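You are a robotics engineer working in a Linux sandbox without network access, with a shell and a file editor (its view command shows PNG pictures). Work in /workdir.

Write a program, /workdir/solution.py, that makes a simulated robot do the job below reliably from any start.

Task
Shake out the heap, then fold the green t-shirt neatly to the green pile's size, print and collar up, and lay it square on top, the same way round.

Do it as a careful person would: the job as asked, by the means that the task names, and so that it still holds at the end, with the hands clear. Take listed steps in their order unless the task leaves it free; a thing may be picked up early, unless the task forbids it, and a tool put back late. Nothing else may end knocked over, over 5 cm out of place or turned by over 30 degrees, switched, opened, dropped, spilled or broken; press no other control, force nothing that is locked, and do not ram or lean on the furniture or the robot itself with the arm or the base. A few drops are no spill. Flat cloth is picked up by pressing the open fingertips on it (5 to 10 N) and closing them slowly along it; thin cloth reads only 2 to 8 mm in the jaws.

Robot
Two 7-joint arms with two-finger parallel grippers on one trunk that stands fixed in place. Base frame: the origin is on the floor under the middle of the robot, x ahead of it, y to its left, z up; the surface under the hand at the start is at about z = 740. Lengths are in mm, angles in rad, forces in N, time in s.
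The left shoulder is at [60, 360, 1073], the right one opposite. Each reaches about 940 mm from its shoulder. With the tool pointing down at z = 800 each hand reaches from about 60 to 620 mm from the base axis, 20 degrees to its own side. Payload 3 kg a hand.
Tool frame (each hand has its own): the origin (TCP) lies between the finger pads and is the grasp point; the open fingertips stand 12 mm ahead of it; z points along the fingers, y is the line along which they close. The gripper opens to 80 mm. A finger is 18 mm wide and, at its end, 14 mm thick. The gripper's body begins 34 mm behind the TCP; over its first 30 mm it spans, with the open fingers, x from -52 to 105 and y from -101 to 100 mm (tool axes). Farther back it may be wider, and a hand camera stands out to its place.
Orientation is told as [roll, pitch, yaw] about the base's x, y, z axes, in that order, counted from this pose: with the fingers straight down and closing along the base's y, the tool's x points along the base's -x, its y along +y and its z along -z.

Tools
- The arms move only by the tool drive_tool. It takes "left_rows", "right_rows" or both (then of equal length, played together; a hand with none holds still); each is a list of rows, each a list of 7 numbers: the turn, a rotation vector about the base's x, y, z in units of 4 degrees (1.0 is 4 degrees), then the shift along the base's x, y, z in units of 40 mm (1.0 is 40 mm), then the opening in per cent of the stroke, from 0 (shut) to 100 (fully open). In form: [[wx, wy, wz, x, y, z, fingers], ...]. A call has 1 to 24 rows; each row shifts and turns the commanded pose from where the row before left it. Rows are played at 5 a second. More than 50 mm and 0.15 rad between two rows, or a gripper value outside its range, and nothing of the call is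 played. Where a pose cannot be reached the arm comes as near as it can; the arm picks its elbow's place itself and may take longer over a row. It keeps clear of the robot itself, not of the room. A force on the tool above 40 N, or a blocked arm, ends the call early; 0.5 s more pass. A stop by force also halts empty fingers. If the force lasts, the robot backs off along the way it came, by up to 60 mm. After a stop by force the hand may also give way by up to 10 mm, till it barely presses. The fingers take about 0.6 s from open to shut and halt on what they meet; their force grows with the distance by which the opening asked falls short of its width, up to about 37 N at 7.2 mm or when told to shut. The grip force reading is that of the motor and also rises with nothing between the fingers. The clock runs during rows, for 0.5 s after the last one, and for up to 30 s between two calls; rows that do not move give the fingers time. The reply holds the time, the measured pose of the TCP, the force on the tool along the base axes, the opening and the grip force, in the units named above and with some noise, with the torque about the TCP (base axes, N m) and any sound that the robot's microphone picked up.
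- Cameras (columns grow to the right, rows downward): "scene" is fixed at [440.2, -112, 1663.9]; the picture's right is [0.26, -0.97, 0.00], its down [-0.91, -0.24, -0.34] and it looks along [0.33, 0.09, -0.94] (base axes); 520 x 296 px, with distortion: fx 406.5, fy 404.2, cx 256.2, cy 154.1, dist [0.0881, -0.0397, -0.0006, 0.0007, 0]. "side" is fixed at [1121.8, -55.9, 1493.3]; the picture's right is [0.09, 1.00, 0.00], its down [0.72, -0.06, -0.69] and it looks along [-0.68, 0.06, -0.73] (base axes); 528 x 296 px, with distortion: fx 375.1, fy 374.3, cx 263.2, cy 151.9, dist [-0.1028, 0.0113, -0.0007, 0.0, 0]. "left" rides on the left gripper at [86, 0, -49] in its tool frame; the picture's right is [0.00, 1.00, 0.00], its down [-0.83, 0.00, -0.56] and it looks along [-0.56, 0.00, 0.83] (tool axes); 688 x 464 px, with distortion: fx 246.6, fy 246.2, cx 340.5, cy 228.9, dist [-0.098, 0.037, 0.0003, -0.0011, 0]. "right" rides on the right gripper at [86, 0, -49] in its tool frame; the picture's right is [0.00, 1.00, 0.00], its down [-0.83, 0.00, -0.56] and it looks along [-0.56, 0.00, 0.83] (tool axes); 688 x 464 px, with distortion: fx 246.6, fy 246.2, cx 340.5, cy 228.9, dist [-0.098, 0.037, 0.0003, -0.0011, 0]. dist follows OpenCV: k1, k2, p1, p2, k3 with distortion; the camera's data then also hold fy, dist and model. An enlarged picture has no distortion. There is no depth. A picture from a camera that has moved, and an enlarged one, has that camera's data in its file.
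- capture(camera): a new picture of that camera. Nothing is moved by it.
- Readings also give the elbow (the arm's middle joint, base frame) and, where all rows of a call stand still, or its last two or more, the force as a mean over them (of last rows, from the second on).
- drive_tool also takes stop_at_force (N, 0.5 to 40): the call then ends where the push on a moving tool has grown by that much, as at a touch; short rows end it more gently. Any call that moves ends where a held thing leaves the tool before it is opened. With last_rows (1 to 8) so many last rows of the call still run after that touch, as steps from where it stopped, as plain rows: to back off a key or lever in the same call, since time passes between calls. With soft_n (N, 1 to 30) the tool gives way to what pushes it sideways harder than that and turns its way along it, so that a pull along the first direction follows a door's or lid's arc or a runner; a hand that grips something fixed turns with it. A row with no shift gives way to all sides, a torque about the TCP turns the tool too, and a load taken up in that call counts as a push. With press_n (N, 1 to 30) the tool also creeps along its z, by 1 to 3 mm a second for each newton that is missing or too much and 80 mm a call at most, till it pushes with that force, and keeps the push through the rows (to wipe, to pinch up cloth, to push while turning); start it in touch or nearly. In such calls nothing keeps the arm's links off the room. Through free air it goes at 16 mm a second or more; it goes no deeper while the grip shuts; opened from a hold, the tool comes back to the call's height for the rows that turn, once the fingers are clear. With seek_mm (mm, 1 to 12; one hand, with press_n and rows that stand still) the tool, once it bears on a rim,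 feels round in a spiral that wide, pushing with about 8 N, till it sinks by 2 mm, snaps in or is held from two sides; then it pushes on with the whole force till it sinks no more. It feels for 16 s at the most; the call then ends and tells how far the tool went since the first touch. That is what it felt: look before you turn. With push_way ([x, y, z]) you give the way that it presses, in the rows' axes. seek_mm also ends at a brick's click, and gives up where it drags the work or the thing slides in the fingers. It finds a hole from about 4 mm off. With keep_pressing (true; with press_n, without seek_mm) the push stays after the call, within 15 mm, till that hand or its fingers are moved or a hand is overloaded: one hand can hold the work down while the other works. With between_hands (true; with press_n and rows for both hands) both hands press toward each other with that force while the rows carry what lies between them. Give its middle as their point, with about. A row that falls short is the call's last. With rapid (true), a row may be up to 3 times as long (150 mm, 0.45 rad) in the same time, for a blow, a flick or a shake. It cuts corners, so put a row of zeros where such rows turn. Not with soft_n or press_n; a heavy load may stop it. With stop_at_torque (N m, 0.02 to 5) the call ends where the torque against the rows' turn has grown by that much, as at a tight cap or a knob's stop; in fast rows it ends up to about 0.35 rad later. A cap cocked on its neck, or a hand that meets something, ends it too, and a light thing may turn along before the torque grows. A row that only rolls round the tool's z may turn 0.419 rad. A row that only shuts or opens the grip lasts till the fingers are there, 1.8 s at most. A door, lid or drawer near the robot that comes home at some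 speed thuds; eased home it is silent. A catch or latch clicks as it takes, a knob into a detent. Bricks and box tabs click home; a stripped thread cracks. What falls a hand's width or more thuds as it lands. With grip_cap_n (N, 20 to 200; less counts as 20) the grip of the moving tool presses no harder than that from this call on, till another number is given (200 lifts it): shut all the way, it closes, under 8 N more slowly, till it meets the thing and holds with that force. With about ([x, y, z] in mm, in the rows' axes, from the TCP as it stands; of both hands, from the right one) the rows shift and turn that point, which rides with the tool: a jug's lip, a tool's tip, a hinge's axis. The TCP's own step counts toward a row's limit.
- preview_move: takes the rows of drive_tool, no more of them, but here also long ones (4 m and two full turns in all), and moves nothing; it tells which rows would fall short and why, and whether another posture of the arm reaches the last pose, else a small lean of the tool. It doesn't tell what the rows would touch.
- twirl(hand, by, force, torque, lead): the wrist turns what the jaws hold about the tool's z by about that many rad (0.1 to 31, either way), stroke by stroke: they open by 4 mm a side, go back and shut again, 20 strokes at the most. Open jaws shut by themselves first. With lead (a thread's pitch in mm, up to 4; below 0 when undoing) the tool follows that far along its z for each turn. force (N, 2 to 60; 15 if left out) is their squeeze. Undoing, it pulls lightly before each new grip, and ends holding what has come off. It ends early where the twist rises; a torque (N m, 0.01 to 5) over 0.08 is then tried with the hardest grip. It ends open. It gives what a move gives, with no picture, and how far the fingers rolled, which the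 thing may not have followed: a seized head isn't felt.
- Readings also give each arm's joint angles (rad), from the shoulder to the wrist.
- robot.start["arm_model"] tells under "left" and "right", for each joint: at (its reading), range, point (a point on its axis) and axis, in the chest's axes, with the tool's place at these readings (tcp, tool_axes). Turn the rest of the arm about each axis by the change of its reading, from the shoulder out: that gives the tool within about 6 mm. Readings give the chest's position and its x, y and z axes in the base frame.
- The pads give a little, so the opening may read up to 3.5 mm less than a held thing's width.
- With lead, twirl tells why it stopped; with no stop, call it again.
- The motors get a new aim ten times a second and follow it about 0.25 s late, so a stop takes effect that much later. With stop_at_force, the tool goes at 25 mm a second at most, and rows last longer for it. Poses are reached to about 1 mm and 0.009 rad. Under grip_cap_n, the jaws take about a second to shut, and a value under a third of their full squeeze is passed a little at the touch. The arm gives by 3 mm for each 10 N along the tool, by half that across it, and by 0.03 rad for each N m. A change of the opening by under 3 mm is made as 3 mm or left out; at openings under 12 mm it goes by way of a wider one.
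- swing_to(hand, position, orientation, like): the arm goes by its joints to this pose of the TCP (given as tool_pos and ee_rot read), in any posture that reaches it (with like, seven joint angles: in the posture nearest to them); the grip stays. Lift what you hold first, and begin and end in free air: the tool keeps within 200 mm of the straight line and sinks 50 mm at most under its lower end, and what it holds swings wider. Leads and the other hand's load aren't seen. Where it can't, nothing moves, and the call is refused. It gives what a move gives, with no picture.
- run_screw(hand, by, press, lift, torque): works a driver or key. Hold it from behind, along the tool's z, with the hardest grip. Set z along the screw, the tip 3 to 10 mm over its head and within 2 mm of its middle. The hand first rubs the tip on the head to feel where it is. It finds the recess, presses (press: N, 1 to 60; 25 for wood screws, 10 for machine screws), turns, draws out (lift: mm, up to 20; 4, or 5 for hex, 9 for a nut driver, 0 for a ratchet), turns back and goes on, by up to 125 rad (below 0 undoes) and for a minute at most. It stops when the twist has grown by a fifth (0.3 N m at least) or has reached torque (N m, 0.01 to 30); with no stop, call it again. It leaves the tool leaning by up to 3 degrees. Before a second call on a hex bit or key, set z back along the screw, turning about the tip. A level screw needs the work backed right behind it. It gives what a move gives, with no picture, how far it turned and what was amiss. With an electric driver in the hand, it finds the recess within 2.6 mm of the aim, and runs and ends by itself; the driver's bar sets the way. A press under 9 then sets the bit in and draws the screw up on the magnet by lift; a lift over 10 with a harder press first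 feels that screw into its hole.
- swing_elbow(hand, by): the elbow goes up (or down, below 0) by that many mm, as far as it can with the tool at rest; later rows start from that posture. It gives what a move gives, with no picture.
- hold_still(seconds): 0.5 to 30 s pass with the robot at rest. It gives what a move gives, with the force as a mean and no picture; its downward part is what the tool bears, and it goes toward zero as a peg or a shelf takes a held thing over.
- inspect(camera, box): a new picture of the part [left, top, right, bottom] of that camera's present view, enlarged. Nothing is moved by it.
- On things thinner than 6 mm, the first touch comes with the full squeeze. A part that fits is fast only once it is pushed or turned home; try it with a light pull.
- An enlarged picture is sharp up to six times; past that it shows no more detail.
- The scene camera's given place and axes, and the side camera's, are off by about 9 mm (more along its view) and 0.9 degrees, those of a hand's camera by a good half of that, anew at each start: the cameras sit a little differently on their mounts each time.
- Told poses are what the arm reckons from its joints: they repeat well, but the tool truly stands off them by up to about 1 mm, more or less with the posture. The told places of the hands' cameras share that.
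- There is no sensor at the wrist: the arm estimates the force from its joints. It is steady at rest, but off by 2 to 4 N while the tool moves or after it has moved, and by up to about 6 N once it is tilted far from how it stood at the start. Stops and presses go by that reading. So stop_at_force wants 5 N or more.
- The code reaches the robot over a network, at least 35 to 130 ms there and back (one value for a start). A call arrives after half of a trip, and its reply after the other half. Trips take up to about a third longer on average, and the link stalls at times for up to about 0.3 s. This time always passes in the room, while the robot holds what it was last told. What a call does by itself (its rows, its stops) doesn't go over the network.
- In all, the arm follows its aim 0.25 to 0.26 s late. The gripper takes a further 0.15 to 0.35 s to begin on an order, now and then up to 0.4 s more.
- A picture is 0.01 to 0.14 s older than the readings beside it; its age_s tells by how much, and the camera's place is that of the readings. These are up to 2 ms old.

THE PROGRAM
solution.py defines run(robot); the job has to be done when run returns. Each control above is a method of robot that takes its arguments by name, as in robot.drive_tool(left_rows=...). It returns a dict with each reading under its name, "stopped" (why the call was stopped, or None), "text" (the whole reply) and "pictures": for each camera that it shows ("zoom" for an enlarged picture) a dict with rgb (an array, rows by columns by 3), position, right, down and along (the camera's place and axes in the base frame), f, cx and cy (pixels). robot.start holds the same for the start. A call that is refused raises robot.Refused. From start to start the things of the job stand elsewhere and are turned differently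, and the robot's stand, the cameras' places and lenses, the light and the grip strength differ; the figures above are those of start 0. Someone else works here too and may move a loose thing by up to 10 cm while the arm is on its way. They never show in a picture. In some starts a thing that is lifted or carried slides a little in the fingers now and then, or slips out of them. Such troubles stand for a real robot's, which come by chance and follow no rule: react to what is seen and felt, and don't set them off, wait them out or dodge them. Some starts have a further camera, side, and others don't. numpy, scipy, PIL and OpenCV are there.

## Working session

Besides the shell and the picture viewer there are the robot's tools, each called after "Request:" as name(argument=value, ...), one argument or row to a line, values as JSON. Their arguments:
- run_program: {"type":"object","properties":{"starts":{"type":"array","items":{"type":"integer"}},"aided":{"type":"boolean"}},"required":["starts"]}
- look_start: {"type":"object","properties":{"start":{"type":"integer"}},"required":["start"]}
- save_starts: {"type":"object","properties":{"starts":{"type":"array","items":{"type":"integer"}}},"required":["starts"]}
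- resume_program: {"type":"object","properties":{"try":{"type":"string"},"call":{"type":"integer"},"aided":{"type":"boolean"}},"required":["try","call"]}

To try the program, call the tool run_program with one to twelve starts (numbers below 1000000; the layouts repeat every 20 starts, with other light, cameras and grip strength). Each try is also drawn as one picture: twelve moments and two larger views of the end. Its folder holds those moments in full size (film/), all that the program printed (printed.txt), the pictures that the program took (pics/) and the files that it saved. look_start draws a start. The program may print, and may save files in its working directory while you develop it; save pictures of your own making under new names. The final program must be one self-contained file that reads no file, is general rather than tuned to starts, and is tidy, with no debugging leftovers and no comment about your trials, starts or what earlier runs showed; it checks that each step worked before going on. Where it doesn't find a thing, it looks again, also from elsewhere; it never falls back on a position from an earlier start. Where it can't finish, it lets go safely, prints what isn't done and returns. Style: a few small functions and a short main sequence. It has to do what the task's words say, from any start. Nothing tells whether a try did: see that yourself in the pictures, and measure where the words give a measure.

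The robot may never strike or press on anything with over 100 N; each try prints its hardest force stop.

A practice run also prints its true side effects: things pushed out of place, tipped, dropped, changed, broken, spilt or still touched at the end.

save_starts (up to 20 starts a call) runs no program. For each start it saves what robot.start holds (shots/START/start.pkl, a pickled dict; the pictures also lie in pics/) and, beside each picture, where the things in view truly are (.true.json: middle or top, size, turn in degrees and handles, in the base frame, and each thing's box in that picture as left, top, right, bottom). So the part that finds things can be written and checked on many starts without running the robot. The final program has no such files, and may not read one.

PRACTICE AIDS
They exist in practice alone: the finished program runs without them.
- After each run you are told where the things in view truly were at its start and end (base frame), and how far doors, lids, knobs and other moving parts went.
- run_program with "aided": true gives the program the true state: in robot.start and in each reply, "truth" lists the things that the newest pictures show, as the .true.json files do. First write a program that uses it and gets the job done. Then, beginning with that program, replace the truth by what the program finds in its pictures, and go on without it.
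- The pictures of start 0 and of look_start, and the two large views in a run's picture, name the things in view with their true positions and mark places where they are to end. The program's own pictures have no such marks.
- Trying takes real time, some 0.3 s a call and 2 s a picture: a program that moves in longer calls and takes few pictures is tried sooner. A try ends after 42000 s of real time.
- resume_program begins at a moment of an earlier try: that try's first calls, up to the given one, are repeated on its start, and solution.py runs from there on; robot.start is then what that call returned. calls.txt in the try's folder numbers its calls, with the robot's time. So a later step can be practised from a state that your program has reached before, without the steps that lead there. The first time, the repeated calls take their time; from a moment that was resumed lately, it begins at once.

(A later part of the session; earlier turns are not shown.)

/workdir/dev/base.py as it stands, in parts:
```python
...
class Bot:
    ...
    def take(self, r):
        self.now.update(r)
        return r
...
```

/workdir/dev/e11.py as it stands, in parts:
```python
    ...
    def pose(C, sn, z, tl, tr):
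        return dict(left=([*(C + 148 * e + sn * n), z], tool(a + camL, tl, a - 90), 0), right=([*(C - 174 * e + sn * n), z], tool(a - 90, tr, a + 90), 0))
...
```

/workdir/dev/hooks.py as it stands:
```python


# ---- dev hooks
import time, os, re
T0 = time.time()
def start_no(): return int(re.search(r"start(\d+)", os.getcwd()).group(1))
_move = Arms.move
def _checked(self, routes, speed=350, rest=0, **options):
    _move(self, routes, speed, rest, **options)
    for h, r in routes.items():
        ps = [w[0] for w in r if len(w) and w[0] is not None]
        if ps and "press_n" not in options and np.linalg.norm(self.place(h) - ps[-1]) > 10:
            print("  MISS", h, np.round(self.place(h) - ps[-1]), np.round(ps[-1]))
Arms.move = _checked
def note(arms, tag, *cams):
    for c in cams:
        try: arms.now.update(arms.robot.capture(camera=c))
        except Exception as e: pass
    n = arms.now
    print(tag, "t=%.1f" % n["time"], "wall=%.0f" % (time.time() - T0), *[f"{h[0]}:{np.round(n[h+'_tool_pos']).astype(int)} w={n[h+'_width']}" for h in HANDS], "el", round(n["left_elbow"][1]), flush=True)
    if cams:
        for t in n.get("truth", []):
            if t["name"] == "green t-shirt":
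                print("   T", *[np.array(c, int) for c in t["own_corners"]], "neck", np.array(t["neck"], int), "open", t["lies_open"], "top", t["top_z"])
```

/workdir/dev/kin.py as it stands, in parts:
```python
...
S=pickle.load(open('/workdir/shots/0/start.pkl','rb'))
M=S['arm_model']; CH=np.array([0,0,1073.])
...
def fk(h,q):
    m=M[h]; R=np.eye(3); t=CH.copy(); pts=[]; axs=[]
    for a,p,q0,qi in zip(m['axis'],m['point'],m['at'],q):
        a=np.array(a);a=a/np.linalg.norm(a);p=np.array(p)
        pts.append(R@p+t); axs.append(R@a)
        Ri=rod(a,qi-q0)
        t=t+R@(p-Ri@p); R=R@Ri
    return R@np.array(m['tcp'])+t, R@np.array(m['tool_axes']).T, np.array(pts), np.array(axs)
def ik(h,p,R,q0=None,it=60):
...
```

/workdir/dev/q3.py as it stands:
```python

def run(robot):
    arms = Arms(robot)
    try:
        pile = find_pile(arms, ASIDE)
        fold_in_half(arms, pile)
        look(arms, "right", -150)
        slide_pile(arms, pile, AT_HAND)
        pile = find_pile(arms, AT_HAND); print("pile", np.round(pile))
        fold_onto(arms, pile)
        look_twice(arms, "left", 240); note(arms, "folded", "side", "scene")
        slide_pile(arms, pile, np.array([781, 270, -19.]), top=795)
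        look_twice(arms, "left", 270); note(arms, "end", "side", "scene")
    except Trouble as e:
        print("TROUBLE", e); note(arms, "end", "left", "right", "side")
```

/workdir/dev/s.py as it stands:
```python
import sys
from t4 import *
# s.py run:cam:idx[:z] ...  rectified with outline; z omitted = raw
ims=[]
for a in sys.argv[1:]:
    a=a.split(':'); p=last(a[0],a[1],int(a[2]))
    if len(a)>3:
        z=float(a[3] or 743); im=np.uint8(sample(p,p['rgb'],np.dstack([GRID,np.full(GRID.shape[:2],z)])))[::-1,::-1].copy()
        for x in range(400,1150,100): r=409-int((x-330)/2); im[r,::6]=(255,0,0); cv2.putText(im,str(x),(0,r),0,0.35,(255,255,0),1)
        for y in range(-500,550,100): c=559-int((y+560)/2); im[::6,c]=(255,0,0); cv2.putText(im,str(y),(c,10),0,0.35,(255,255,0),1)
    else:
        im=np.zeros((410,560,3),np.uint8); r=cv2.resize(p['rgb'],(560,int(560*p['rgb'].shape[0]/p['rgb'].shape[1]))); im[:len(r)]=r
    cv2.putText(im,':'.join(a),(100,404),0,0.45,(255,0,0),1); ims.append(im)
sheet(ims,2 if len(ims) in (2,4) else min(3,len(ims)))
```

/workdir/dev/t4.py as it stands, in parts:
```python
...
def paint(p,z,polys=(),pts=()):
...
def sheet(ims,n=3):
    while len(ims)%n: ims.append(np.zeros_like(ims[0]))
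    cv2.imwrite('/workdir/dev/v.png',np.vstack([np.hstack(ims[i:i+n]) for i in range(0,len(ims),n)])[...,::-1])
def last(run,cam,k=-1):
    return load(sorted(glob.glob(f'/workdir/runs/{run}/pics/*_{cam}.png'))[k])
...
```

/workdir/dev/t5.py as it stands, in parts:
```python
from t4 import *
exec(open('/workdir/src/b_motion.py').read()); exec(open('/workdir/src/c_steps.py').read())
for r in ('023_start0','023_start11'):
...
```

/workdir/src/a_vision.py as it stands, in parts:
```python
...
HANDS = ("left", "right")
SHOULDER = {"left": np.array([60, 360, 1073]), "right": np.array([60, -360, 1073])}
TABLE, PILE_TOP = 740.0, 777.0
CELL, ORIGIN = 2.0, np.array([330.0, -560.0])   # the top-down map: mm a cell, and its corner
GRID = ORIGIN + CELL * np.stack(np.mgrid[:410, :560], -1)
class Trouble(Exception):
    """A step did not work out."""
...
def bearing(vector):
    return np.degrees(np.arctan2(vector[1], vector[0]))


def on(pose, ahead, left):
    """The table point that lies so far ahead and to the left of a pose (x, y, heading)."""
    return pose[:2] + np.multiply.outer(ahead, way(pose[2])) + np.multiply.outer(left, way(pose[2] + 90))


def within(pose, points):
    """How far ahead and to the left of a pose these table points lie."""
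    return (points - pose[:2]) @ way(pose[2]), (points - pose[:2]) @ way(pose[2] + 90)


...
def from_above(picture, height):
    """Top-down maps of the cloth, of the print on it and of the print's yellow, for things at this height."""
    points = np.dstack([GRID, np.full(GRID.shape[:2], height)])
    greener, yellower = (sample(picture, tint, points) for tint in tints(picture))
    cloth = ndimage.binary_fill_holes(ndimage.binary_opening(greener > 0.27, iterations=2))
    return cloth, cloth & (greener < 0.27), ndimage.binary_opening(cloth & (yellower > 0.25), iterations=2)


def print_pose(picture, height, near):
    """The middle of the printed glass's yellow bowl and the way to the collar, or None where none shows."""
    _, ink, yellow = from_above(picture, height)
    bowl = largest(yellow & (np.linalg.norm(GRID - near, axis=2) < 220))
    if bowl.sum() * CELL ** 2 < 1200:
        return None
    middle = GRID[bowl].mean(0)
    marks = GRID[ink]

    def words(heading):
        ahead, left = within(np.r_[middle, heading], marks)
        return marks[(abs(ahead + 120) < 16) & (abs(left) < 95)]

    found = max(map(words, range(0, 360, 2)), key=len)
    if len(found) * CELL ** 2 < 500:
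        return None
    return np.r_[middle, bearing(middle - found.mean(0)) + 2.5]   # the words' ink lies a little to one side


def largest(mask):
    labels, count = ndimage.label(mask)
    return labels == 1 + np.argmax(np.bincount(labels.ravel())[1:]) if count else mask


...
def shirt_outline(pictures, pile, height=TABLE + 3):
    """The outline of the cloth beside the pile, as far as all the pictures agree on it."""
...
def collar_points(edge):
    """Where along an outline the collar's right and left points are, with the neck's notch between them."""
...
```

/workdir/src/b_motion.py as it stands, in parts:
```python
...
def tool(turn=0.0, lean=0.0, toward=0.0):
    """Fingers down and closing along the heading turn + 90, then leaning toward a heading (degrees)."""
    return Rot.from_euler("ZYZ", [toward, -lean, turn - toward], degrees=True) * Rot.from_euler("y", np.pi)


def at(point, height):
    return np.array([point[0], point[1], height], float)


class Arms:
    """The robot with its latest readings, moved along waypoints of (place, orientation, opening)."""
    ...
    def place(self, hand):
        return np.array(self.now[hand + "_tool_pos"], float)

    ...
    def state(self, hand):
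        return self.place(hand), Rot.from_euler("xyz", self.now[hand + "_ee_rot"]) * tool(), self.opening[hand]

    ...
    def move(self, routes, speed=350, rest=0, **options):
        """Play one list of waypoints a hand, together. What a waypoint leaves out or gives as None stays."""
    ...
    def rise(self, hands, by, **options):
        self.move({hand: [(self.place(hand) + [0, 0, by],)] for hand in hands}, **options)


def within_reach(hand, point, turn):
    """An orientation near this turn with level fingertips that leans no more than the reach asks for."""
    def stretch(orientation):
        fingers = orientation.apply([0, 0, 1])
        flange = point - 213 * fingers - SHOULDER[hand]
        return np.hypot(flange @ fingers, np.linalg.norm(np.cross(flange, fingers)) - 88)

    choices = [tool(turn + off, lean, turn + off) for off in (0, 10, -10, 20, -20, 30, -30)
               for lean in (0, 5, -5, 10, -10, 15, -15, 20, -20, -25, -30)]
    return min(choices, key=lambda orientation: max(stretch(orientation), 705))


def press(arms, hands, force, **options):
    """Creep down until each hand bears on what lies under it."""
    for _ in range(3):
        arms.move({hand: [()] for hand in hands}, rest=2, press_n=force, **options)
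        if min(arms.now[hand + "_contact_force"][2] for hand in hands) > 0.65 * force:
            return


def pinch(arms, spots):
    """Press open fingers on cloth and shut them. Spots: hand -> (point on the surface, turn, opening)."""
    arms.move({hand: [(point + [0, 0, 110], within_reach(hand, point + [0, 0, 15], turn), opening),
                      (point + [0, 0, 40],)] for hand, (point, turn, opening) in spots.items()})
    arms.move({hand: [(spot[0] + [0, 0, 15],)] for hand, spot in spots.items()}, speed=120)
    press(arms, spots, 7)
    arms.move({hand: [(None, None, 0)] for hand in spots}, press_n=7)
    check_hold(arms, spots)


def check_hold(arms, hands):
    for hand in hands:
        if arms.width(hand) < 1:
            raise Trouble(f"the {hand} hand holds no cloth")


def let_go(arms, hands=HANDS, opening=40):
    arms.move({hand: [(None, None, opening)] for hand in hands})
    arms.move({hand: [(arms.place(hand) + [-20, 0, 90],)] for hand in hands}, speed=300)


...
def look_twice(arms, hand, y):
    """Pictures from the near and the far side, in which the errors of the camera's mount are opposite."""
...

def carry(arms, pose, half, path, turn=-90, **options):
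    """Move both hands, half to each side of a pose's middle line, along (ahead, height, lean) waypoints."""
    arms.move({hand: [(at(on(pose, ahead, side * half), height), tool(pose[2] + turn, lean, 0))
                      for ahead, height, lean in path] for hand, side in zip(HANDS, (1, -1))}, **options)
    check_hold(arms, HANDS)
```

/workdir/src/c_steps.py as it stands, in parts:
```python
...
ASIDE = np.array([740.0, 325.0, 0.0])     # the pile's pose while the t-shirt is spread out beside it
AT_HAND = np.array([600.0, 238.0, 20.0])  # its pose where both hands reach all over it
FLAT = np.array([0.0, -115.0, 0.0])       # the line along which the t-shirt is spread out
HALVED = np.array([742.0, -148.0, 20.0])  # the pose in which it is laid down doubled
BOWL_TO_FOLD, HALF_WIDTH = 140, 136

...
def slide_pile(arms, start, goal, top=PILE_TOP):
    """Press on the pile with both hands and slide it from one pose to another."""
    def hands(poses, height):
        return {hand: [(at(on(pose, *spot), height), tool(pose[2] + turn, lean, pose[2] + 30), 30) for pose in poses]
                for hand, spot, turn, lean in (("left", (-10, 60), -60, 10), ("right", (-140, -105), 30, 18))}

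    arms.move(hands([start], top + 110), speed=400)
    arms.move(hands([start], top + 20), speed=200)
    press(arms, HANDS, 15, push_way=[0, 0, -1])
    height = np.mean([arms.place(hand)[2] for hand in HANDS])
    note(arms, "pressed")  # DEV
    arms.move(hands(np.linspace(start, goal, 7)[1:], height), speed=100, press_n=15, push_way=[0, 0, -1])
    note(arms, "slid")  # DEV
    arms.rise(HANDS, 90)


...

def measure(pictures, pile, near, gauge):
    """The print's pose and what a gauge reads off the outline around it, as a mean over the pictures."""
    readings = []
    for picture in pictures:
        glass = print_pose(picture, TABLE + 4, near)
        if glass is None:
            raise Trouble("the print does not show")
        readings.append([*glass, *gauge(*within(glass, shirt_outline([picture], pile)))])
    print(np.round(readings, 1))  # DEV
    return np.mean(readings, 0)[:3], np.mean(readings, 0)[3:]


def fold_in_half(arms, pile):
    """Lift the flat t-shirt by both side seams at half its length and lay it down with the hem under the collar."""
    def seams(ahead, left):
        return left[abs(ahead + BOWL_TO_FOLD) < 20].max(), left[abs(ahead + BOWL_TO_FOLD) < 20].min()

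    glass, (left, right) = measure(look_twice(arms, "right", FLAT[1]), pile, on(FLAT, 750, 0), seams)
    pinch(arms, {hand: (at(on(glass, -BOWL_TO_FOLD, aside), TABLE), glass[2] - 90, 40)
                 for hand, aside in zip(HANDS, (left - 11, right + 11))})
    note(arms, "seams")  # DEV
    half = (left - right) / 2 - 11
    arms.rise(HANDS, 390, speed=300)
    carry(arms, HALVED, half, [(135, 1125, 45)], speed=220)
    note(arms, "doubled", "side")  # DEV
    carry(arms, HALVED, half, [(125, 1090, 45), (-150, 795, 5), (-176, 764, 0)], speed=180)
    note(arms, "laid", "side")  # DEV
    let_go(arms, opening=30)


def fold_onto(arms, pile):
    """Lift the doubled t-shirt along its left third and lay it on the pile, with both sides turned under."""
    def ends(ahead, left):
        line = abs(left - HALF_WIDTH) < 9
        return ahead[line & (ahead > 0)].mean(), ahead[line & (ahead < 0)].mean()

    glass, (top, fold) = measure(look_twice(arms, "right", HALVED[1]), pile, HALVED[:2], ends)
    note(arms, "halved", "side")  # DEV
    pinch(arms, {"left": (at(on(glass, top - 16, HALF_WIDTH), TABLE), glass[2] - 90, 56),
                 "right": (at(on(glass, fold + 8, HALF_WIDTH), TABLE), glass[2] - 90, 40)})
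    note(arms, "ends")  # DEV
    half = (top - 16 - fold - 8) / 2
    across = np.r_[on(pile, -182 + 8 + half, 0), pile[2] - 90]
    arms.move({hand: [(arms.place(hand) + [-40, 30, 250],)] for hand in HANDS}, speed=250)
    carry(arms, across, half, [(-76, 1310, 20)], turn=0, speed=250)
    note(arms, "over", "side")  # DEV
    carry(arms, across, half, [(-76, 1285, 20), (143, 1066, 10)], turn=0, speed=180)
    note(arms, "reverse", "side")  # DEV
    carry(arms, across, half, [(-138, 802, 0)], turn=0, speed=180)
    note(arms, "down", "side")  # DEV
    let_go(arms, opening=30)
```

```bash
cd /workdir/dev; cat e11.py | head -40; sed -n 40,60p kin.py; cat ../runs/015_start8/printed.txt | cut -c1-200 | tail -24
```

```text
def run(robot):
    b = Bot(robot)
    s = start_no()
    a, C = [(25, (650, 235)), (35, (650, 220)), (25, (650, 235)), (15, (650, 235))][s % 4]
    camL = 90 if s % 4 < 2 else -90
    e = np.array([np.cos(np.radians(a)), np.sin(np.radians(a))]); n = np.array([-e[1], e[0]])
    def pose(C, sn, z, tl, tr):
        return dict(left=([*(C + 148 * e + sn * n), z], tool(a + camL, tl, a - 90), 0), right=([*(C - 174 * e + sn * n), z], tool(a - 90, tr, a + 90), 0))
    def step(tag, *p):
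        r = b.go(speed=300, **pose(*p))
        print(tag, r["stopped"], [l for l in r["text"].split("\n") if "short" in l or "near" in l][:2]); joints(b)
    S = np.array([730, -135.]); C = np.array(C, float)
    b.go(speed=400, left=([750, 200, 1050], tool(a + camL)), right=([520, -150, 1050], tool(a - 90)))
    step("pick", S, 143, 900, 0, 0)
    step("lift", C, -130, 1290, 20, 30)
    step("touch", C, 76, 1290, 10, 60)
    step("rev", C, -143, 1070, 25, 20)
    step("fin", C, 143, 810, 0, 10)
    for p,R in poses:
        P,Q,_,_=fk(h,q); w=Rot.from_matrix(R@Q.T).as_rotvec(); worst=0; ym=-1e9
        for s in np.linspace(0,1,13)[1:]:
            q,e,a,pts=ik(h,P+(np.array(p)-P)*s,Rot.from_rotvec(w*s).as_matrix()@Q,q,25)
            worst=max(worst,e); ym=max(ym,pts[:,1].max())
        if show: print(h,np.round(p),'err %.0f/%.0f worst %.0f'%(e,a,worst),'q',np.round(q,2),'elbow',np.round(pts[3]),'wrist',np.round(pts[4]),'ymax %.0f'%ym)
    return q
if __name__=='__main__':
    print(fk('left',[0.127, -0.524, 0.019, 2.257, 0.01, 1.405, 0.143])[:1])
    track('left',[([450,300,1200],rpy()),([566.6, 336.4, 1122.6],rpy(-10,51,42))])
    for h,sg in (('left',1),('right',-1)):
        sh=np.array([60,360*sg,0])
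        for z,tilt in [(850,90),(850,70),(850,50),(1000,90),(1200,90),(1400,90),(1600,90),(1750,90),(1500,45),(1600,60)]:
            p=np.array([480,-50,z]); d=(p-sh)*[1,1,0]; d=d/np.linalg.norm(d)
            t=np.radians(tilt)
            R=frame(d*np.sin(t)+[0,0,-np.cos(t)],np.cross([0,0,1],d))
            print(z,tilt,end=' '); track(h,[(p,R)])
start [([740.0, 298.0, 769.0], -91.0, 0), ([746.0, 289.0, 749.0], -93.0, 0)]
pressed t=3.7 wall=3 l:[720 298 790] w=80.0 F=[-1.7, 0.8, 2.0] r:[ 506 -201 1061] w=80.0 F=[-0.3, 1.9, 0.3] el 333
dragged t=5.7 wall=7 l:[720 199 788] w=80.0 F=[-1.2, 5.8, 8.0] r:[ 505 -201 1061] w=80.0 F=[0.3, 1.8, 1.0] el 293
 [([741.0, 240.0, 768.0], -86.0, 0), ([746.0, 238.0, 749.0], -89.0, 0)]
turned t=8.0 wall=11 l:[720 197 788] w=79.6 F=[0.4, 1.2, 6.9] r:[ 505 -201 1061] w=80.0 F=[-1.2, 2.0, 1.5] el 315
 [([741.0, 240.0, 768.0], -86.0, 0), ([746.0, 238.0, 749.0], -89.0, 0)]
```

```bash
cd /workdir; python3 - <<'E'
s=open('src/b_motion.py').read()
a=s.index('def within_reach'); b=s.index('def press')
s=s[:a]+'''def in_reach(hand, point, orientations):
    """The first of these orientations in which the arm reaches the point, or else the one that comes nearest."""
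    def stretch(orientation):
        fingers = orientation.apply([0, 0, 1])
        flange = point - 213 * fingers - SHOULDER[hand]
        return np.hypot(flange @ fingers, np.linalg.norm(np.cross(flange, fingers)) - 88)

    return min(orientations, key=lambda orientation: max(stretch(orientation), 705))


def level(turn):
    """Orientations near a turn in which both fingertips stand at the same height, the most upright first."""
    return [tool(turn + off, lean, turn + off) for off in (0, 10, -10, 20, -20, 30, -30)
            for lean in (0, 5, -5, 10, -10, 15, -15, 20, -20, -25, -30)]


'''+s[b:]
s=s.replace("within_reach(hand, point + [0, 0, 15], turn)","in_reach(hand, point + [0, 0, 15], level(turn))")
a=s.index('def carry')
s=s[:a]+'''def carry(arms, pose, half, path, turn=-90, **options):
    """Move both hands, half to each side of a pose's middle line, along (ahead, height, lean) waypoints."""
    def waypoint(hand, aside, ahead, height, lean):
        point = at(on(pose, ahead, aside), height)
        return point, in_reach(hand, point, [tool(pose[2] + turn, lean + more, pose[2])
                                             for more in sorted(range(-65, 66, 5), key=abs)])

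    arms.move({hand: [waypoint(hand, aside, *step) for step in path] for hand, aside in zip(HANDS, (half, -half))},
              **options)
    check_hold(arms, HANDS)
'''
open('src/b_motion.py','w').write(s)
s=open('src/c_steps.py').read()
s=s.replace("[(-76, 1310, 20)]","[(-76, 1310, 0)]").replace("[(-76, 1285, 20), (143, 1066, 10)]","[(-76, 1285, 0), (143, 1066, 0)]").replace("[(135, 1125, 45)]","[(135, 1125, 25)]").replace("(125, 1090, 45)","(125, 1090, 25)")
open('src/c_steps.py','w').write(s)
E
dev/mk.sh src/a_vision.py src/b_motion.py src/c_steps.py dev/hooks.py dev/q3.py
cat > dev/fake.py <<'E'
# kinematic dry run: a stand-in robot that follows rows with the arm model
import sys; sys.path[:0]=['/workdir/dev','/workdir']
import kin, numpy as np
from scipy.spatial.transform import Rotation as Rot
D=np.diag([-1.,1,-1])
class Fake:
    def __init__(s):
        s.q={h:np.array(kin.M[h]['at']) for h in('left','right')}; s.t=0
        s.c={h:list(kin.fk(h,s.q[h])[:2]) for h in s.q}; s.start=s.read()
    def read(s):
        o={'stopped':None,'time':s.t}
        for h in s.q:
            P,R,pts,_=kin.fk(h,s.q[h]); o[h+'_tool_pos']=P; o[h+'_ee_rot']=Rot.from_matrix(R@D).as_euler('xyz'); o[h+'_width']=3; o[h+'_contact_force']=[0,0,20]; o[h+'_elbow']=pts[3]; o[h+'_joint angles']=s.q[h]
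        return o
    def capture(s,camera): return {'pictures':{camera:None}}
    def drive_tool(s,**k):
        for h in s.q:
            if h+'_rows' not in k: continue
            P,R=kin.fk(h,s.q[h])[:2]; worst=(0,0,0); ym=0
            for r in k[h+'_rows']:
                P=P+np.array(r[3:6])*40; R=Rot.from_rotvec(np.array(r[:3])*4,degrees=True).as_matrix()@R
                s.q[h],e,a,pts=kin.ik(h,P,R,s.q[h],25); worst=max(worst,(round(e),round(a),tuple(np.round(P)))) if e>3 or a>3 else worst
            if worst[0] or worst[1]: print('   short',h,worst,np.round(s.q[h],2))
            n=len(k[h+'_rows'])
        s.t+=n/5+.5
        return s.read()
E
cat > dev/t6.py <<'E'
from fake import *
import solution as S
from solution import *
a=Arms(Fake())
R=iter([(np.array([750,-115,0.]),(226,-228)),(np.array([705,-162,20.]),(180,-143))])
S.measure=lambda *k: next(R)
def note(arms,tag,*c):
    print(tag,*[(h[0],np.round(arms.place(h)).tolist(),round(np.degrees(np.arccos(-arms.state(h)[1].apply([0,0,1])[2])))) for h in HANDS])
S.note=note
fold_in_half(a,ASIDE); slide_pile(a,ASIDE,AT_HAND); fold_onto(a,AT_HAND); slide_pile(a,AT_HAND,np.array([781,270,-19.]),795)
E
cd dev; python3 t6.py
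```

```text
seams ('l', [610.0, 100.0, 755.0], 0) ('r', [610.0, -332.0, 755.0], 0)
doubled ('l', [795.0, 101.0, 1125.0], 25) ('r', [943.0, -305.0, 1125.0], 40)
laid ('l', [503.0, -5.0, 764.0], 0) ('r', [650.0, -411.0, 764.0], 0)
pressed ('l', [730.0, 385.0, 797.0], 10) ('r', [600.0, 220.0, 797.0], 18)
slid ('l', [570.0, 291.0, 797.0], 10) ('r', [504.0, 91.0, 797.0], 18)
halved ('l', [590.0, 232.0, 1220.0], 5) ('r', [590.0, -148.0, 1220.0], 5)
ends ('l', [812.0, 22.0, 755.0], 20) ('r', [531.0, -80.0, 755.0], 0)
over ('l', [691.0, 352.0, 1310.0], 5) ('r', [410.0, 250.0, 1310.0], 25)
reverse ('l', [766.0, 146.0, 1066.0], 0) ('r', [485.0, 44.0, 1066.0], 0)
down ('l', [670.0, 410.0, 802.0], 0) ('r', [389.0, 308.0, 802.0], 0)
pressed ('l', [570.0, 291.0, 815.0], 10) ('r', [504.0, 91.0, 815.0], 18)
slid ('l', [791.0, 330.0, 815.0], 10) ('r', [614.0, 216.0, 815.0], 18)
```

Request:
resume_program(
  try="023_start11",
  call=58,
  aided=true,
)

```text
start 11: the program ran to its end; ended at 124 s after 26 calls; force stops 1, the hardest at 40 N; side effects: staff pile was pushed out of place; staff pile is still touched; picture: runs/024_start11/film.png
truly, at the start (base frame, mm): green t-shirt middle [682.0, -187.0, 784.0], its own corners (two of the hem, then the upper outer ends) [[588.0, -195.0, 743.0], [692.0, -169.0, 742.0], [601.0, -313.0, 752.0], [613.0, -128.0, 741.0]], the middle of its top edge [791.0, -219.0, 744.0], 12% lying open; folded green t-shirt middle [781.0, 270.0, 769.0], turned -109.0 degrees; folded green t-shirt middle [780.0, 271.0, 749.0], turned -112.0 degrees
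truly, at the end (base frame, mm): green t-shirt middle [724.0, -161.0, 751.0], its own corners (two of the hem, then the upper outer ends) [[737.0, 89.0, 753.0], [907.0, -339.0, 742.0], [876.0, -382.0, 741.0], [703.0, 80.0, 744.0]], the middle of its top edge [881.0, -106.0, 742.0], 46% lying open; folded green t-shirt middle [740.0, 321.0, 768.0], turned -93.0 degrees; folded green t-shirt middle [745.0, 309.0, 749.0], turned -95.0 degrees
[[ 754.6 -103.8   -0.8  224.1 -232.3]
 [ 752.2 -107.    -1.1  222.6 -233.9]]
seams t=103.0 wall=915 l:[618 110 755] w=3.2 r:[ 610 -324  755] w=3.2 el 195
doubled t=108.5 wall=983 l:[ 795  102 1126] w=3.0 r:[ 943 -306 1125] w=3.0 el 221
   T [776 103 796] [ 933 -323  810] [ 988 -325  875] [793 107 876] neck [894 -98 764] open 0.12 top 1125.0
laid t=112.2 wall=1029 l:[502  -4 765] w=3.2 r:[ 651 -413  764] w=3.0 el 166
   T [735  89 755] [ 907 -339  742] [ 876 -382  741] [702  80 746] neck [ 881 -106  742] open 0.46 top 775.0
TROUBLE stopped in row 3 (right hand): the force on the tool passed its limit at 40 N (the readings are from after the stop); the commanded pose is now the measured one
end t=123.8 wall=1071 l:[738 382 793] w=30.0 r:[602 221 791] w=29.4 el 303
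   T [737  89 753] [ 907 -339  742] [ 876 -382  741] [703  80 744] neck [ 881 -106  742] open 0.46 top 775.0
```

```bash
cd /workdir/dev; ls ../runs/024_start11/pics | grep png | tr '\n' ' '; python3 s.py 024_start11:side:-3 024_start11:side:-2 024_start11:right:-2: 024_start11:side:-1; cat ../runs/024_start11/calls.txt | tail -28 | awk '{printf "%s:%s:%s ", $1,$2,substr($4,1,3)}'
```

```text
072_left.png 075_right.png 077_right.png 089_side.png 091_side.png 096_right.png 101_left.png 102_right.png 103_side.png 57:81.4:dri 58:82.5:dri 59:84.7:dri 60:84.7:cap 61:86.4:dri 62:86.4:cap 63:88.8:dri 64:88.9:cap 65:91.4:dri 66:94.5:dri 67:96.2:dri 68:97.4:dri 69:103.0:dri 70:105.1:dri 71:108.5:dri 72:108.6:cap 73:112.2:dri 74:112.3:cap 75:113.4:dri 76:115.4:dri 77:117.7:dri 78:117.8:cap 79:120.5:dri 80:122.6:dri 81:123.8:dri 82:123.9:cap 83:123.9:cap 84:124.0:cap 
```

View /workdir/dev/v.png

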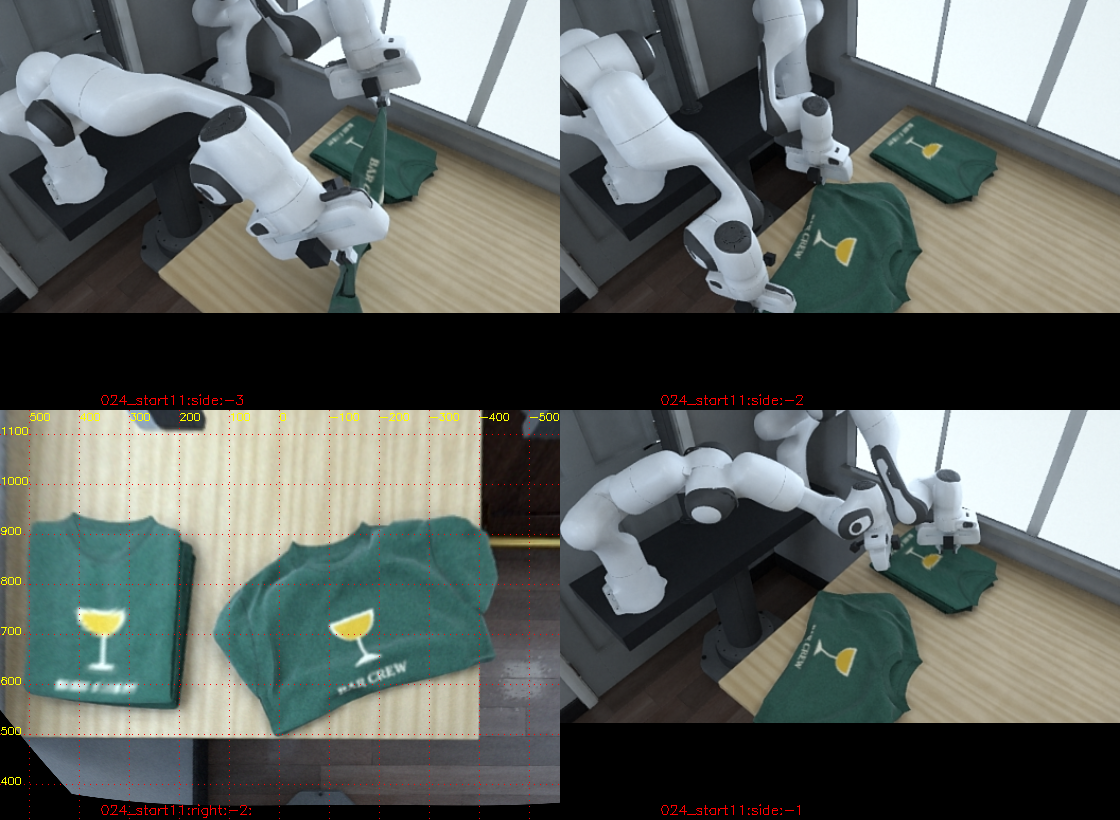

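```bash
cd /workdir/dev; cat > chain.py <<'E'
import numpy as np
def hand(rows,T,dt):
    """rows: list of (x,z) at 5 Hz -> smoothed path"""
    r=np.array(rows,float); t=np.arange(0,T,dt)
    p=np.stack([np.interp(t,np.arange(len(r))*0.2,r[:,i]) for i in range(2)],1)
    for _ in range(2):
        a=dt/0.07; o=p.copy()
        for k in range(1,len(p)): o[k]=o[k-1]+a*(p[k]-o[k-1])
        p=o
    return p
def sim(paths,L,N=20,dt=0.002,mu=0.35,drag=0.6):
    P=np.stack(paths,1); L=np.array(L,float); M=P.shape[1]; l=(L/N)[:,None]
    x=np.repeat(P[0][:,None],N+1,1); x[...,1]-=np.arange(N+1)*l; v=np.zeros_like(x)
    land=np.full(M,np.nan); tr=[]
    for k in range(len(P)):
        v[...,1]-=9810*dt; v*=1-drag*dt; old=x.copy(); x=x+v*dt; push=np.zeros((M,N+1))
        for _ in range(25):
            x[:,0]=P[k]
            for s in (0,1):
                a=x[:,s:-1:2]; b=x[:,s+1::2]; d=b-a; n=np.linalg.norm(d,axis=2)+1e-9
                c=d*((n-l)/n)[...,None]*0.5; a+=c; b-=c
            x[:,0]=P[k]; pen=np.maximum(-x[...,1],0); x[...,1]+=pen; push+=pen
        dx=x[...,0]-old[...,0]; x[...,0]-=np.sign(dx)*np.minimum(abs(dx),mu*push)
        v=(x-old)/dt
        land=np.where(np.isnan(land)&(x[:,-1,1]<0.5),x[:,-1,0],land)
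        if k%50==0: tr.append(x.copy())
    return land,x,tr
def line(a,b,n): return [tuple(np.array(a)+(np.array(b)-a)*s) for s in np.linspace(0,1,n+1)[1:]]
if __name__=='__main__':
    C=[];names=[]
    for nf in (2,3,4):
      for wait in (0,1):
        for nb in (4,6,8):
          for z in (390,):
            rows=[(-150,z+10)]+line((-150,z+10),(125,z),nf)+[(125,z)]*wait+line((125,z),(-176,24),nb)
            C.append(hand(rows,4,0.002)); names.append((nf,wait,nb,z))
    out=[sim(C,[L]*len(C)) for L in (325,375)]
    for i,n in enumerate(names): print(n,*[f"land {o[0][i]:.0f} slack {L-(o[1][i,-1,0]+176):.0f} high {max(t[i,-1,1] for t in o[2]):.0f} |" for o,L in zip(out,(325,375))])
E
time python3 chain.py
```

```text
(2, 0, 4, 390) land 211 slack 64 high 113 | land 46 slack 76 high 63 |
(2, 0, 6, 390) land 205 slack 124 high 113 | land 74 slack 64 high 63 |
(2, 0, 8, 390) land 187 slack 178 high 119 | land 99 slack 88 high 63 |
(2, 1, 4, 390) land 200 slack 137 high 134 | land 280 slack 95 high 78 |
(2, 1, 6, 390) land 169 slack 234 high 138 | land 268 slack 145 high 83 |
(2, 1, 8, 390) land 136 slack 258 high 140 | land 256 slack 180 high 86 |
(3, 0, 4, 390) land 181 slack 77 high 91 | land 171 slack 100 high 40 |
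(3, 0, 6, 390) land 172 slack 110 high 91 | land 251 slack 80 high 40 |
(3, 0, 8, 390) land 155 slack 140 high 91 | land 241 slack 98 high 40 |
(3, 1, 4, 390) land 181 slack 99 high 91 | land 261 slack 72 high 40 |
(3, 1, 6, 390) land 140 slack 136 high 91 | land 241 slack 99 high 40 |
(3, 1, 8, 390) land 83 slack 150 high 92 | land 227 slack 119 high 43 |
(4, 0, 4, 390) land 183 slack 57 high 83 | land 179 slack 74 high 33 |
(4, 0, 6, 390) land 155 slack 76 high 83 | land 191 slack 91 high 33 |
(4, 0, 8, 390) land 130 slack 93 high 83 | land 201 slack 59 high 33 |
(4, 1, 4, 390) land 141 slack 49 high 83 | land 209 slack 41 high 33 |
(4, 1, 6, 390) land 111 slack 81 high 83 | land 200 slack 53 high 33 |
(4, 1, 8, 390) land 82 slack 92 high 83 | land 191 slack 67 high 33 |
real	0m5.356s
user	0m5.035s
sys	0m0.040s
```

```bash
cd /workdir/dev; cat > t7.py <<'E'
from chain import *
def rows_of(pts,speed):
    pts=np.array(pts,float); m=np.r_[0,np.cumsum(np.linalg.norm(np.diff(pts,axis=0),axis=1))]
    st=np.ones(int(np.ceil(m[-1]/(speed/5)))); 
    if len(st)>2: st=np.r_[.5,st[1:],.5]
    t=np.r_[0,np.cumsum(st)/st.sum()]*m[-1]
    return list(zip(np.interp(t,m,pts[:,0]),np.interp(t,m,pts[:,1])))
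def ev(R,conds=((325,.35),(375,.35))):
    C=[hand(r,3.6,0.002) for r in R]; o=[]
    for L,mu in conds:
        land,x,_=sim(C,[L]*len(C),mu=mu); o.append(L-(x[:,-1,0]-x[:,0,0]))
    return np.array(o).T
if __name__=='__main__':
    R=[rows_of([(135,385),(125,350),(-150,55),(-176,24)],180),rows_of([(135,385),(135,300),(-100,24),(-176,24)],180)]
    print(np.round(ev(R,((325,.2),(375,.2),(325,.35),(375,.35),(325,.7),(375,.7)))))
    rng=np.random.default_rng(0); P=[];R=[]
    for _ in range(300):
        x0=rng.uniform(-150,40); z0=rng.uniform(385,440); z1=rng.uniform(330,400); x2=rng.uniform(-60,120); z2=rng.uniform(40,220); sp=rng.uniform(280,700)
        P.append((x0,z0,z1,x2,z2,sp)); R.append(rows_of([(x0,z0),(135,z1),(x2,z2),(-110,28),(-176,24)],sp))
    o=ev(R); 
    for k in np.argsort(o.max(1))[:10]: print(np.round(P[k]),np.round(o[k]),len(R[k]))
E
time python3 t7.py
```

```text
[[ 42.  59.  38.  64.  36.  66.]
 [ 75. 122.  71. 117.  69. 116.]]
[-134.  403.  395.   25.  201.  473.] [40. 44.] 11
[-90. 388. 400.  16. 162. 400.] [71. 43.] 12
[-137.  428.  387.   12.   93.  396.] [72. 44.] 13
[-117.  417.  397.   69.  216.  521.] [ 8. 80.] 10
[-114.  432.  370.   27.  202.  316.] [39. 80.] 14
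[-147.  393.  387.   -0.  141.  303.] [72. 80.] 15
[-143.  439.  387.  -38.  193.  388.] [73. 80.] 13
[-140.  435.  370.  -52.  180.  415.] [75. 80.] 12
[-122.  438.  392.   88.  126.  378.] [71. 80.] 13
[-116.  403.  386.  -38.  107.  553.] [ 7. 80.] 9
real	0m42.097s
user	0m41.094s
sys	0m0.089s
```

```bash
cd /workdir; python3 - <<'E'
s=open('src/a_vision.py').read()
a=s.index('def print_pose'); b=s.index('    marks = GRID[ink]')
s=s[:a]+'''def find_bowl(picture, height, near):
    """The middle of the printed glass's yellow bowl, or None where none shows."""
    bowl = largest(from_above(picture, height)[2] & (np.linalg.norm(GRID - near, axis=2) < 220))
    return GRID[bowl].mean(0) if bowl.sum() * CELL ** 2 > 1200 else None


def print_pose(picture, height, near):
    """The bowl and the way from the words under it toward the collar, or None where they don't show."""
    middle, ink = find_bowl(picture, height, near), from_above(picture, height)[1]
    if middle is None:
        return None
'''+s[b:]
open('src/a_vision.py','w').write(s)
s=open('src/c_steps.py').read()
s=s.replace("HALVED = np.array([742.0, -148.0, 20.0])  # the pose in which it is laid down doubled","HALVED = np.array([558.0, -205.0, 15.0])  # the middle of its fold when it is laid down doubled")
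s=s.replace('''    press(arms, HANDS, 15, push_way=[0, 0, -1])
''','''    press(arms, HANDS, 6, push_way=[0, 0, -1])
    press(arms, HANDS, 15, push_way=[0, 0, -1])
''')
a=s.index('def measure'); b=s.index('    note(arms, "halved"')
s=s[:a]+'''def seam_spots(picture, pile):
    """Where the flat t-shirt's side seams cross the line at half its length."""
    glass, edge = print_pose(picture, TABLE + 3, on(FLAT, 750, 0)), shirt_outline([picture], pile)
    if glass is None:
        raise Trouble("the print does not show")
    ahead, left = within(glass, edge)
    line = left[abs(ahead + BOWL_TO_FOLD) < 20]
    return on(glass, -BOWL_TO_FOLD, np.array([line.max() - 10, line.min() + 10]))


def fold_in_half(arms, pile):
    """Lift the flat t-shirt by both side seams at half its length and lay it down with the hem under the collar."""
    left, right = np.mean([seam_spots(picture, pile) for picture in look_twice(arms, "right", FLAT[1])], 0)
    pinch(arms, {hand: (at(spot, TABLE), bearing(right - left), 40) for hand, spot in zip(HANDS, (left, right))})
    note(arms, "seams")  # DEV
    half = np.linalg.norm(right - left) / 2 + 8
    arms.rise(HANDS, 390, speed=300)
    carry(arms, HALVED, half, [(380, 1135, 40)], speed=230, rest=2)
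    note(arms, "doubled", "side")  # DEV
    carry(arms, HALVED, half, [(362, 1075, 40), (60, 772, 5), (0, 762, 0)], speed=180)
    note(arms, "laid", "side")  # DEV
    let_go(arms, opening=30)


def end_spots(picture, pile):
    """Where the line of the left side's fold leaves the doubled t-shirt at the shoulder and at the lower edge."""
    bowl, edge = find_bowl(picture, TABLE + 6, on(HALVED, 140, 0)), shirt_outline([picture], pile, TABLE + 5)
    for points in collar_points(edge) if bowl is not None else ():
        glass = np.r_[bowl, bearing(edge.take(points, 0, mode="wrap").mean(0) - bowl)]
        if abs(glass[2] - HALVED[2]) < 20:
            ahead, left = within(glass, edge)
            line = ahead[abs(left - HALF_WIDTH) < 9]
            print(np.round(glass), ahead.max(), line[line > 0].mean(), line[line < 0].mean())  # DEV
            return on(glass, np.array([line[line > 0].mean() - 16, line[line < 0].mean() + 8]), HALF_WIDTH)
    raise Trouble("the print and the collar do not show")


def fold_onto(arms, pile):
    """Lift the doubled t-shirt along its left third and lay it on the pile, with both sides turned under."""
    top, fold = np.mean([end_spots(picture, pile) for picture in look_twice(arms, "right", -150)], 0)
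'''+s[b:]
a=s.index('    pinch(arms, {"left": (at(on(glass, top'); b=s.index('    across = ')
s=s[:a]+'''    turn = bearing(top - fold) - 90
    pinch(arms, {"left": (at(top, TABLE), turn, 56), "right": (at(fold, TABLE), turn, 40)})
    note(arms, "ends")  # DEV
    half = np.linalg.norm(top - fold) / 2
'''+s[b:]
s=s.replace("BOWL_TO_FOLD, HALF_WIDTH = 140, 136","BOWL_TO_FOLD, HALF_WIDTH = 143, 136")
open('src/c_steps.py','w').write(s)
E
dev/mk.sh src/a_vision.py src/b_motion.py src/c_steps.py dev/hooks.py dev/q3.py
cat > dev/t6.py <<'E'
from fake import *
import solution as S
from solution import *
from t4 import last
print(end_spots(last('024_start11','right',-2),ASIDE), seam_spots(last('024_start11','right',0),ASIDE))
a=Arms(Fake())
S.seam_spots=lambda *k: np.array([[610,100],[610,-334.]])
S.end_spots=lambda *k: on(HALVED,np.array([308,8.]),136)
def note(arms,tag,*c):
    print(tag,*[(h[0],np.round(arms.place(h)).tolist(),round(np.degrees(np.arccos(-arms.state(h)[1].apply([0,0,1])[2])))) for h in HANDS])
S.note=note
fold_in_half(a,ASIDE); fold_onto(a,AT_HAND)
E
cd dev; python3 t6.py
```

```text
[ 712. -149.   15.] 191.8295083933842 161.10410348943324 -155.61164395409958
[[816.18838546  20.03856867]
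 [533.82281414 -57.11188779]] [[ 613.93990465  112.19151482]
 [ 609.71327898 -324.0360685 ]]
seams ('l', [610.0, 100.0, 755.0], 0) ('r', [610.0, -334.0, 755.0], 0)
doubled ('l', [867.0, 111.0, 1135.0], 40) ('r', [983.0, -324.0, 1135.0], 60)
laid ('l', [500.0, 13.0, 762.0], 0) ('r', [616.0, -422.0, 762.0], 0)
halved ('l', [590.0, 230.0, 1220.0], 5) ('r', [590.0, -150.0, 1220.0], 5)
ends ('l', [820.0, 6.0, 755.0], 20) ('r', [530.0, -72.0, 755.0], 0)
over ('l', [692.0, 353.0, 1310.0], 5) ('r', [410.0, 250.0, 1310.0], 25)
reverse ('l', [767.0, 147.0, 1066.0], 0) ('r', [485.0, 44.0, 1066.0], 0)
down ('l', [671.0, 411.0, 802.0], 0) ('r', [389.0, 308.0, 802.0], 0)
```

Request:
resume_program(
  try="023_start11",
  call=58,
  aided=true,
)

```text
start 11: the program ran to its end; ended at 141 s after 37 calls; force stops 0; side effects: staff pile was pushed out of place; picture: runs/025_start11/film.png
truly, at the start (base frame, mm): green t-shirt middle [682.0, -187.0, 784.0], its own corners (two of the hem, then the upper outer ends) [[588.0, -195.0, 743.0], [692.0, -169.0, 742.0], [601.0, -313.0, 752.0], [613.0, -128.0, 741.0]], the middle of its top edge [791.0, -219.0, 744.0], 12% lying open; folded green t-shirt middle [781.0, 270.0, 769.0], turned -109.0 degrees; folded green t-shirt middle [780.0, 271.0, 749.0], turned -112.0 degrees
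truly, at the end (base frame, mm): green t-shirt middle [707.0, -172.0, 746.0], its own corners (two of the hem, then the upper outer ends) [[781.0, 85.0, 749.0], [873.0, -369.0, 741.0], [842.0, -407.0, 740.0], [716.0, 88.0, 744.0]], the middle of its top edge [894.0, -124.0, 742.0], 50% lying open
seams t=103.3 wall=144 l:[614 110 755] w=4.0 r:[ 607 -326  755] w=3.6 el 194
doubled t=108.4 wall=207 l:[ 867  112 1136] w=3.6 r:[ 984 -326 1136] w=3.6 el 218
   T [848 102 821] [ 948 -344  843] [1002 -343  892] [861 119 886] neck [ 923 -119  780] open 0.12 top 1140.0
laid t=112.5 wall=265 l:[500  13 762] w=4.0 r:[ 617 -424  762] w=3.4 el 172
   T [781  85 749] [ 873 -369  741] [ 842 -407  740] [723  89 745] neck [ 894 -124  742] open 0.49 top 773.0
pressed t=126.3 wall=305 l:[737 381 792] w=30.4 r:[601 221 790] w=29.8 el 298
slid t=129.0 wall=327 l:[574 292 792] w=28.4 r:[506  94 789] w=29.6 el 235
pile [604. 237.  20.]
[ 694. -161.   10.] 223.22848032511297 167.7895864260117 -159.7355430194758
TROUBLE the print and the collar do not show
end t=140.6 wall=345 l:[ 590  228 1220] w=80.0 r:[ 589 -151 1221] w=79.6 el 335
   T [781  85 749] [ 873 -369  741] [ 842 -407  740] [716  88 744] neck [ 894 -124  742] open 0.5 top 777.0
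```

```bash
cd /workdir/dev; python3 - <<'E'
from t4 import *
ims=[]
for k in (-3,-2):
    p=last('025_start11','right',k); e=shirt_outline([p],np.array([604,237,20.]),745)
    print(list(collar_points(e)))
    ims.append(cv2.resize(paint(p,745,[(np.zeros(3),e)],[(781,85),(873,-369)])[40:360,120:],None,fx=2,fy=2,interpolation=cv2.INTER_CUBIC))
sheet(ims,2)
E
```

```text
[(np.int32(960), np.int32(1108))]
[(np.int32(1471), np.int32(1602))]
```

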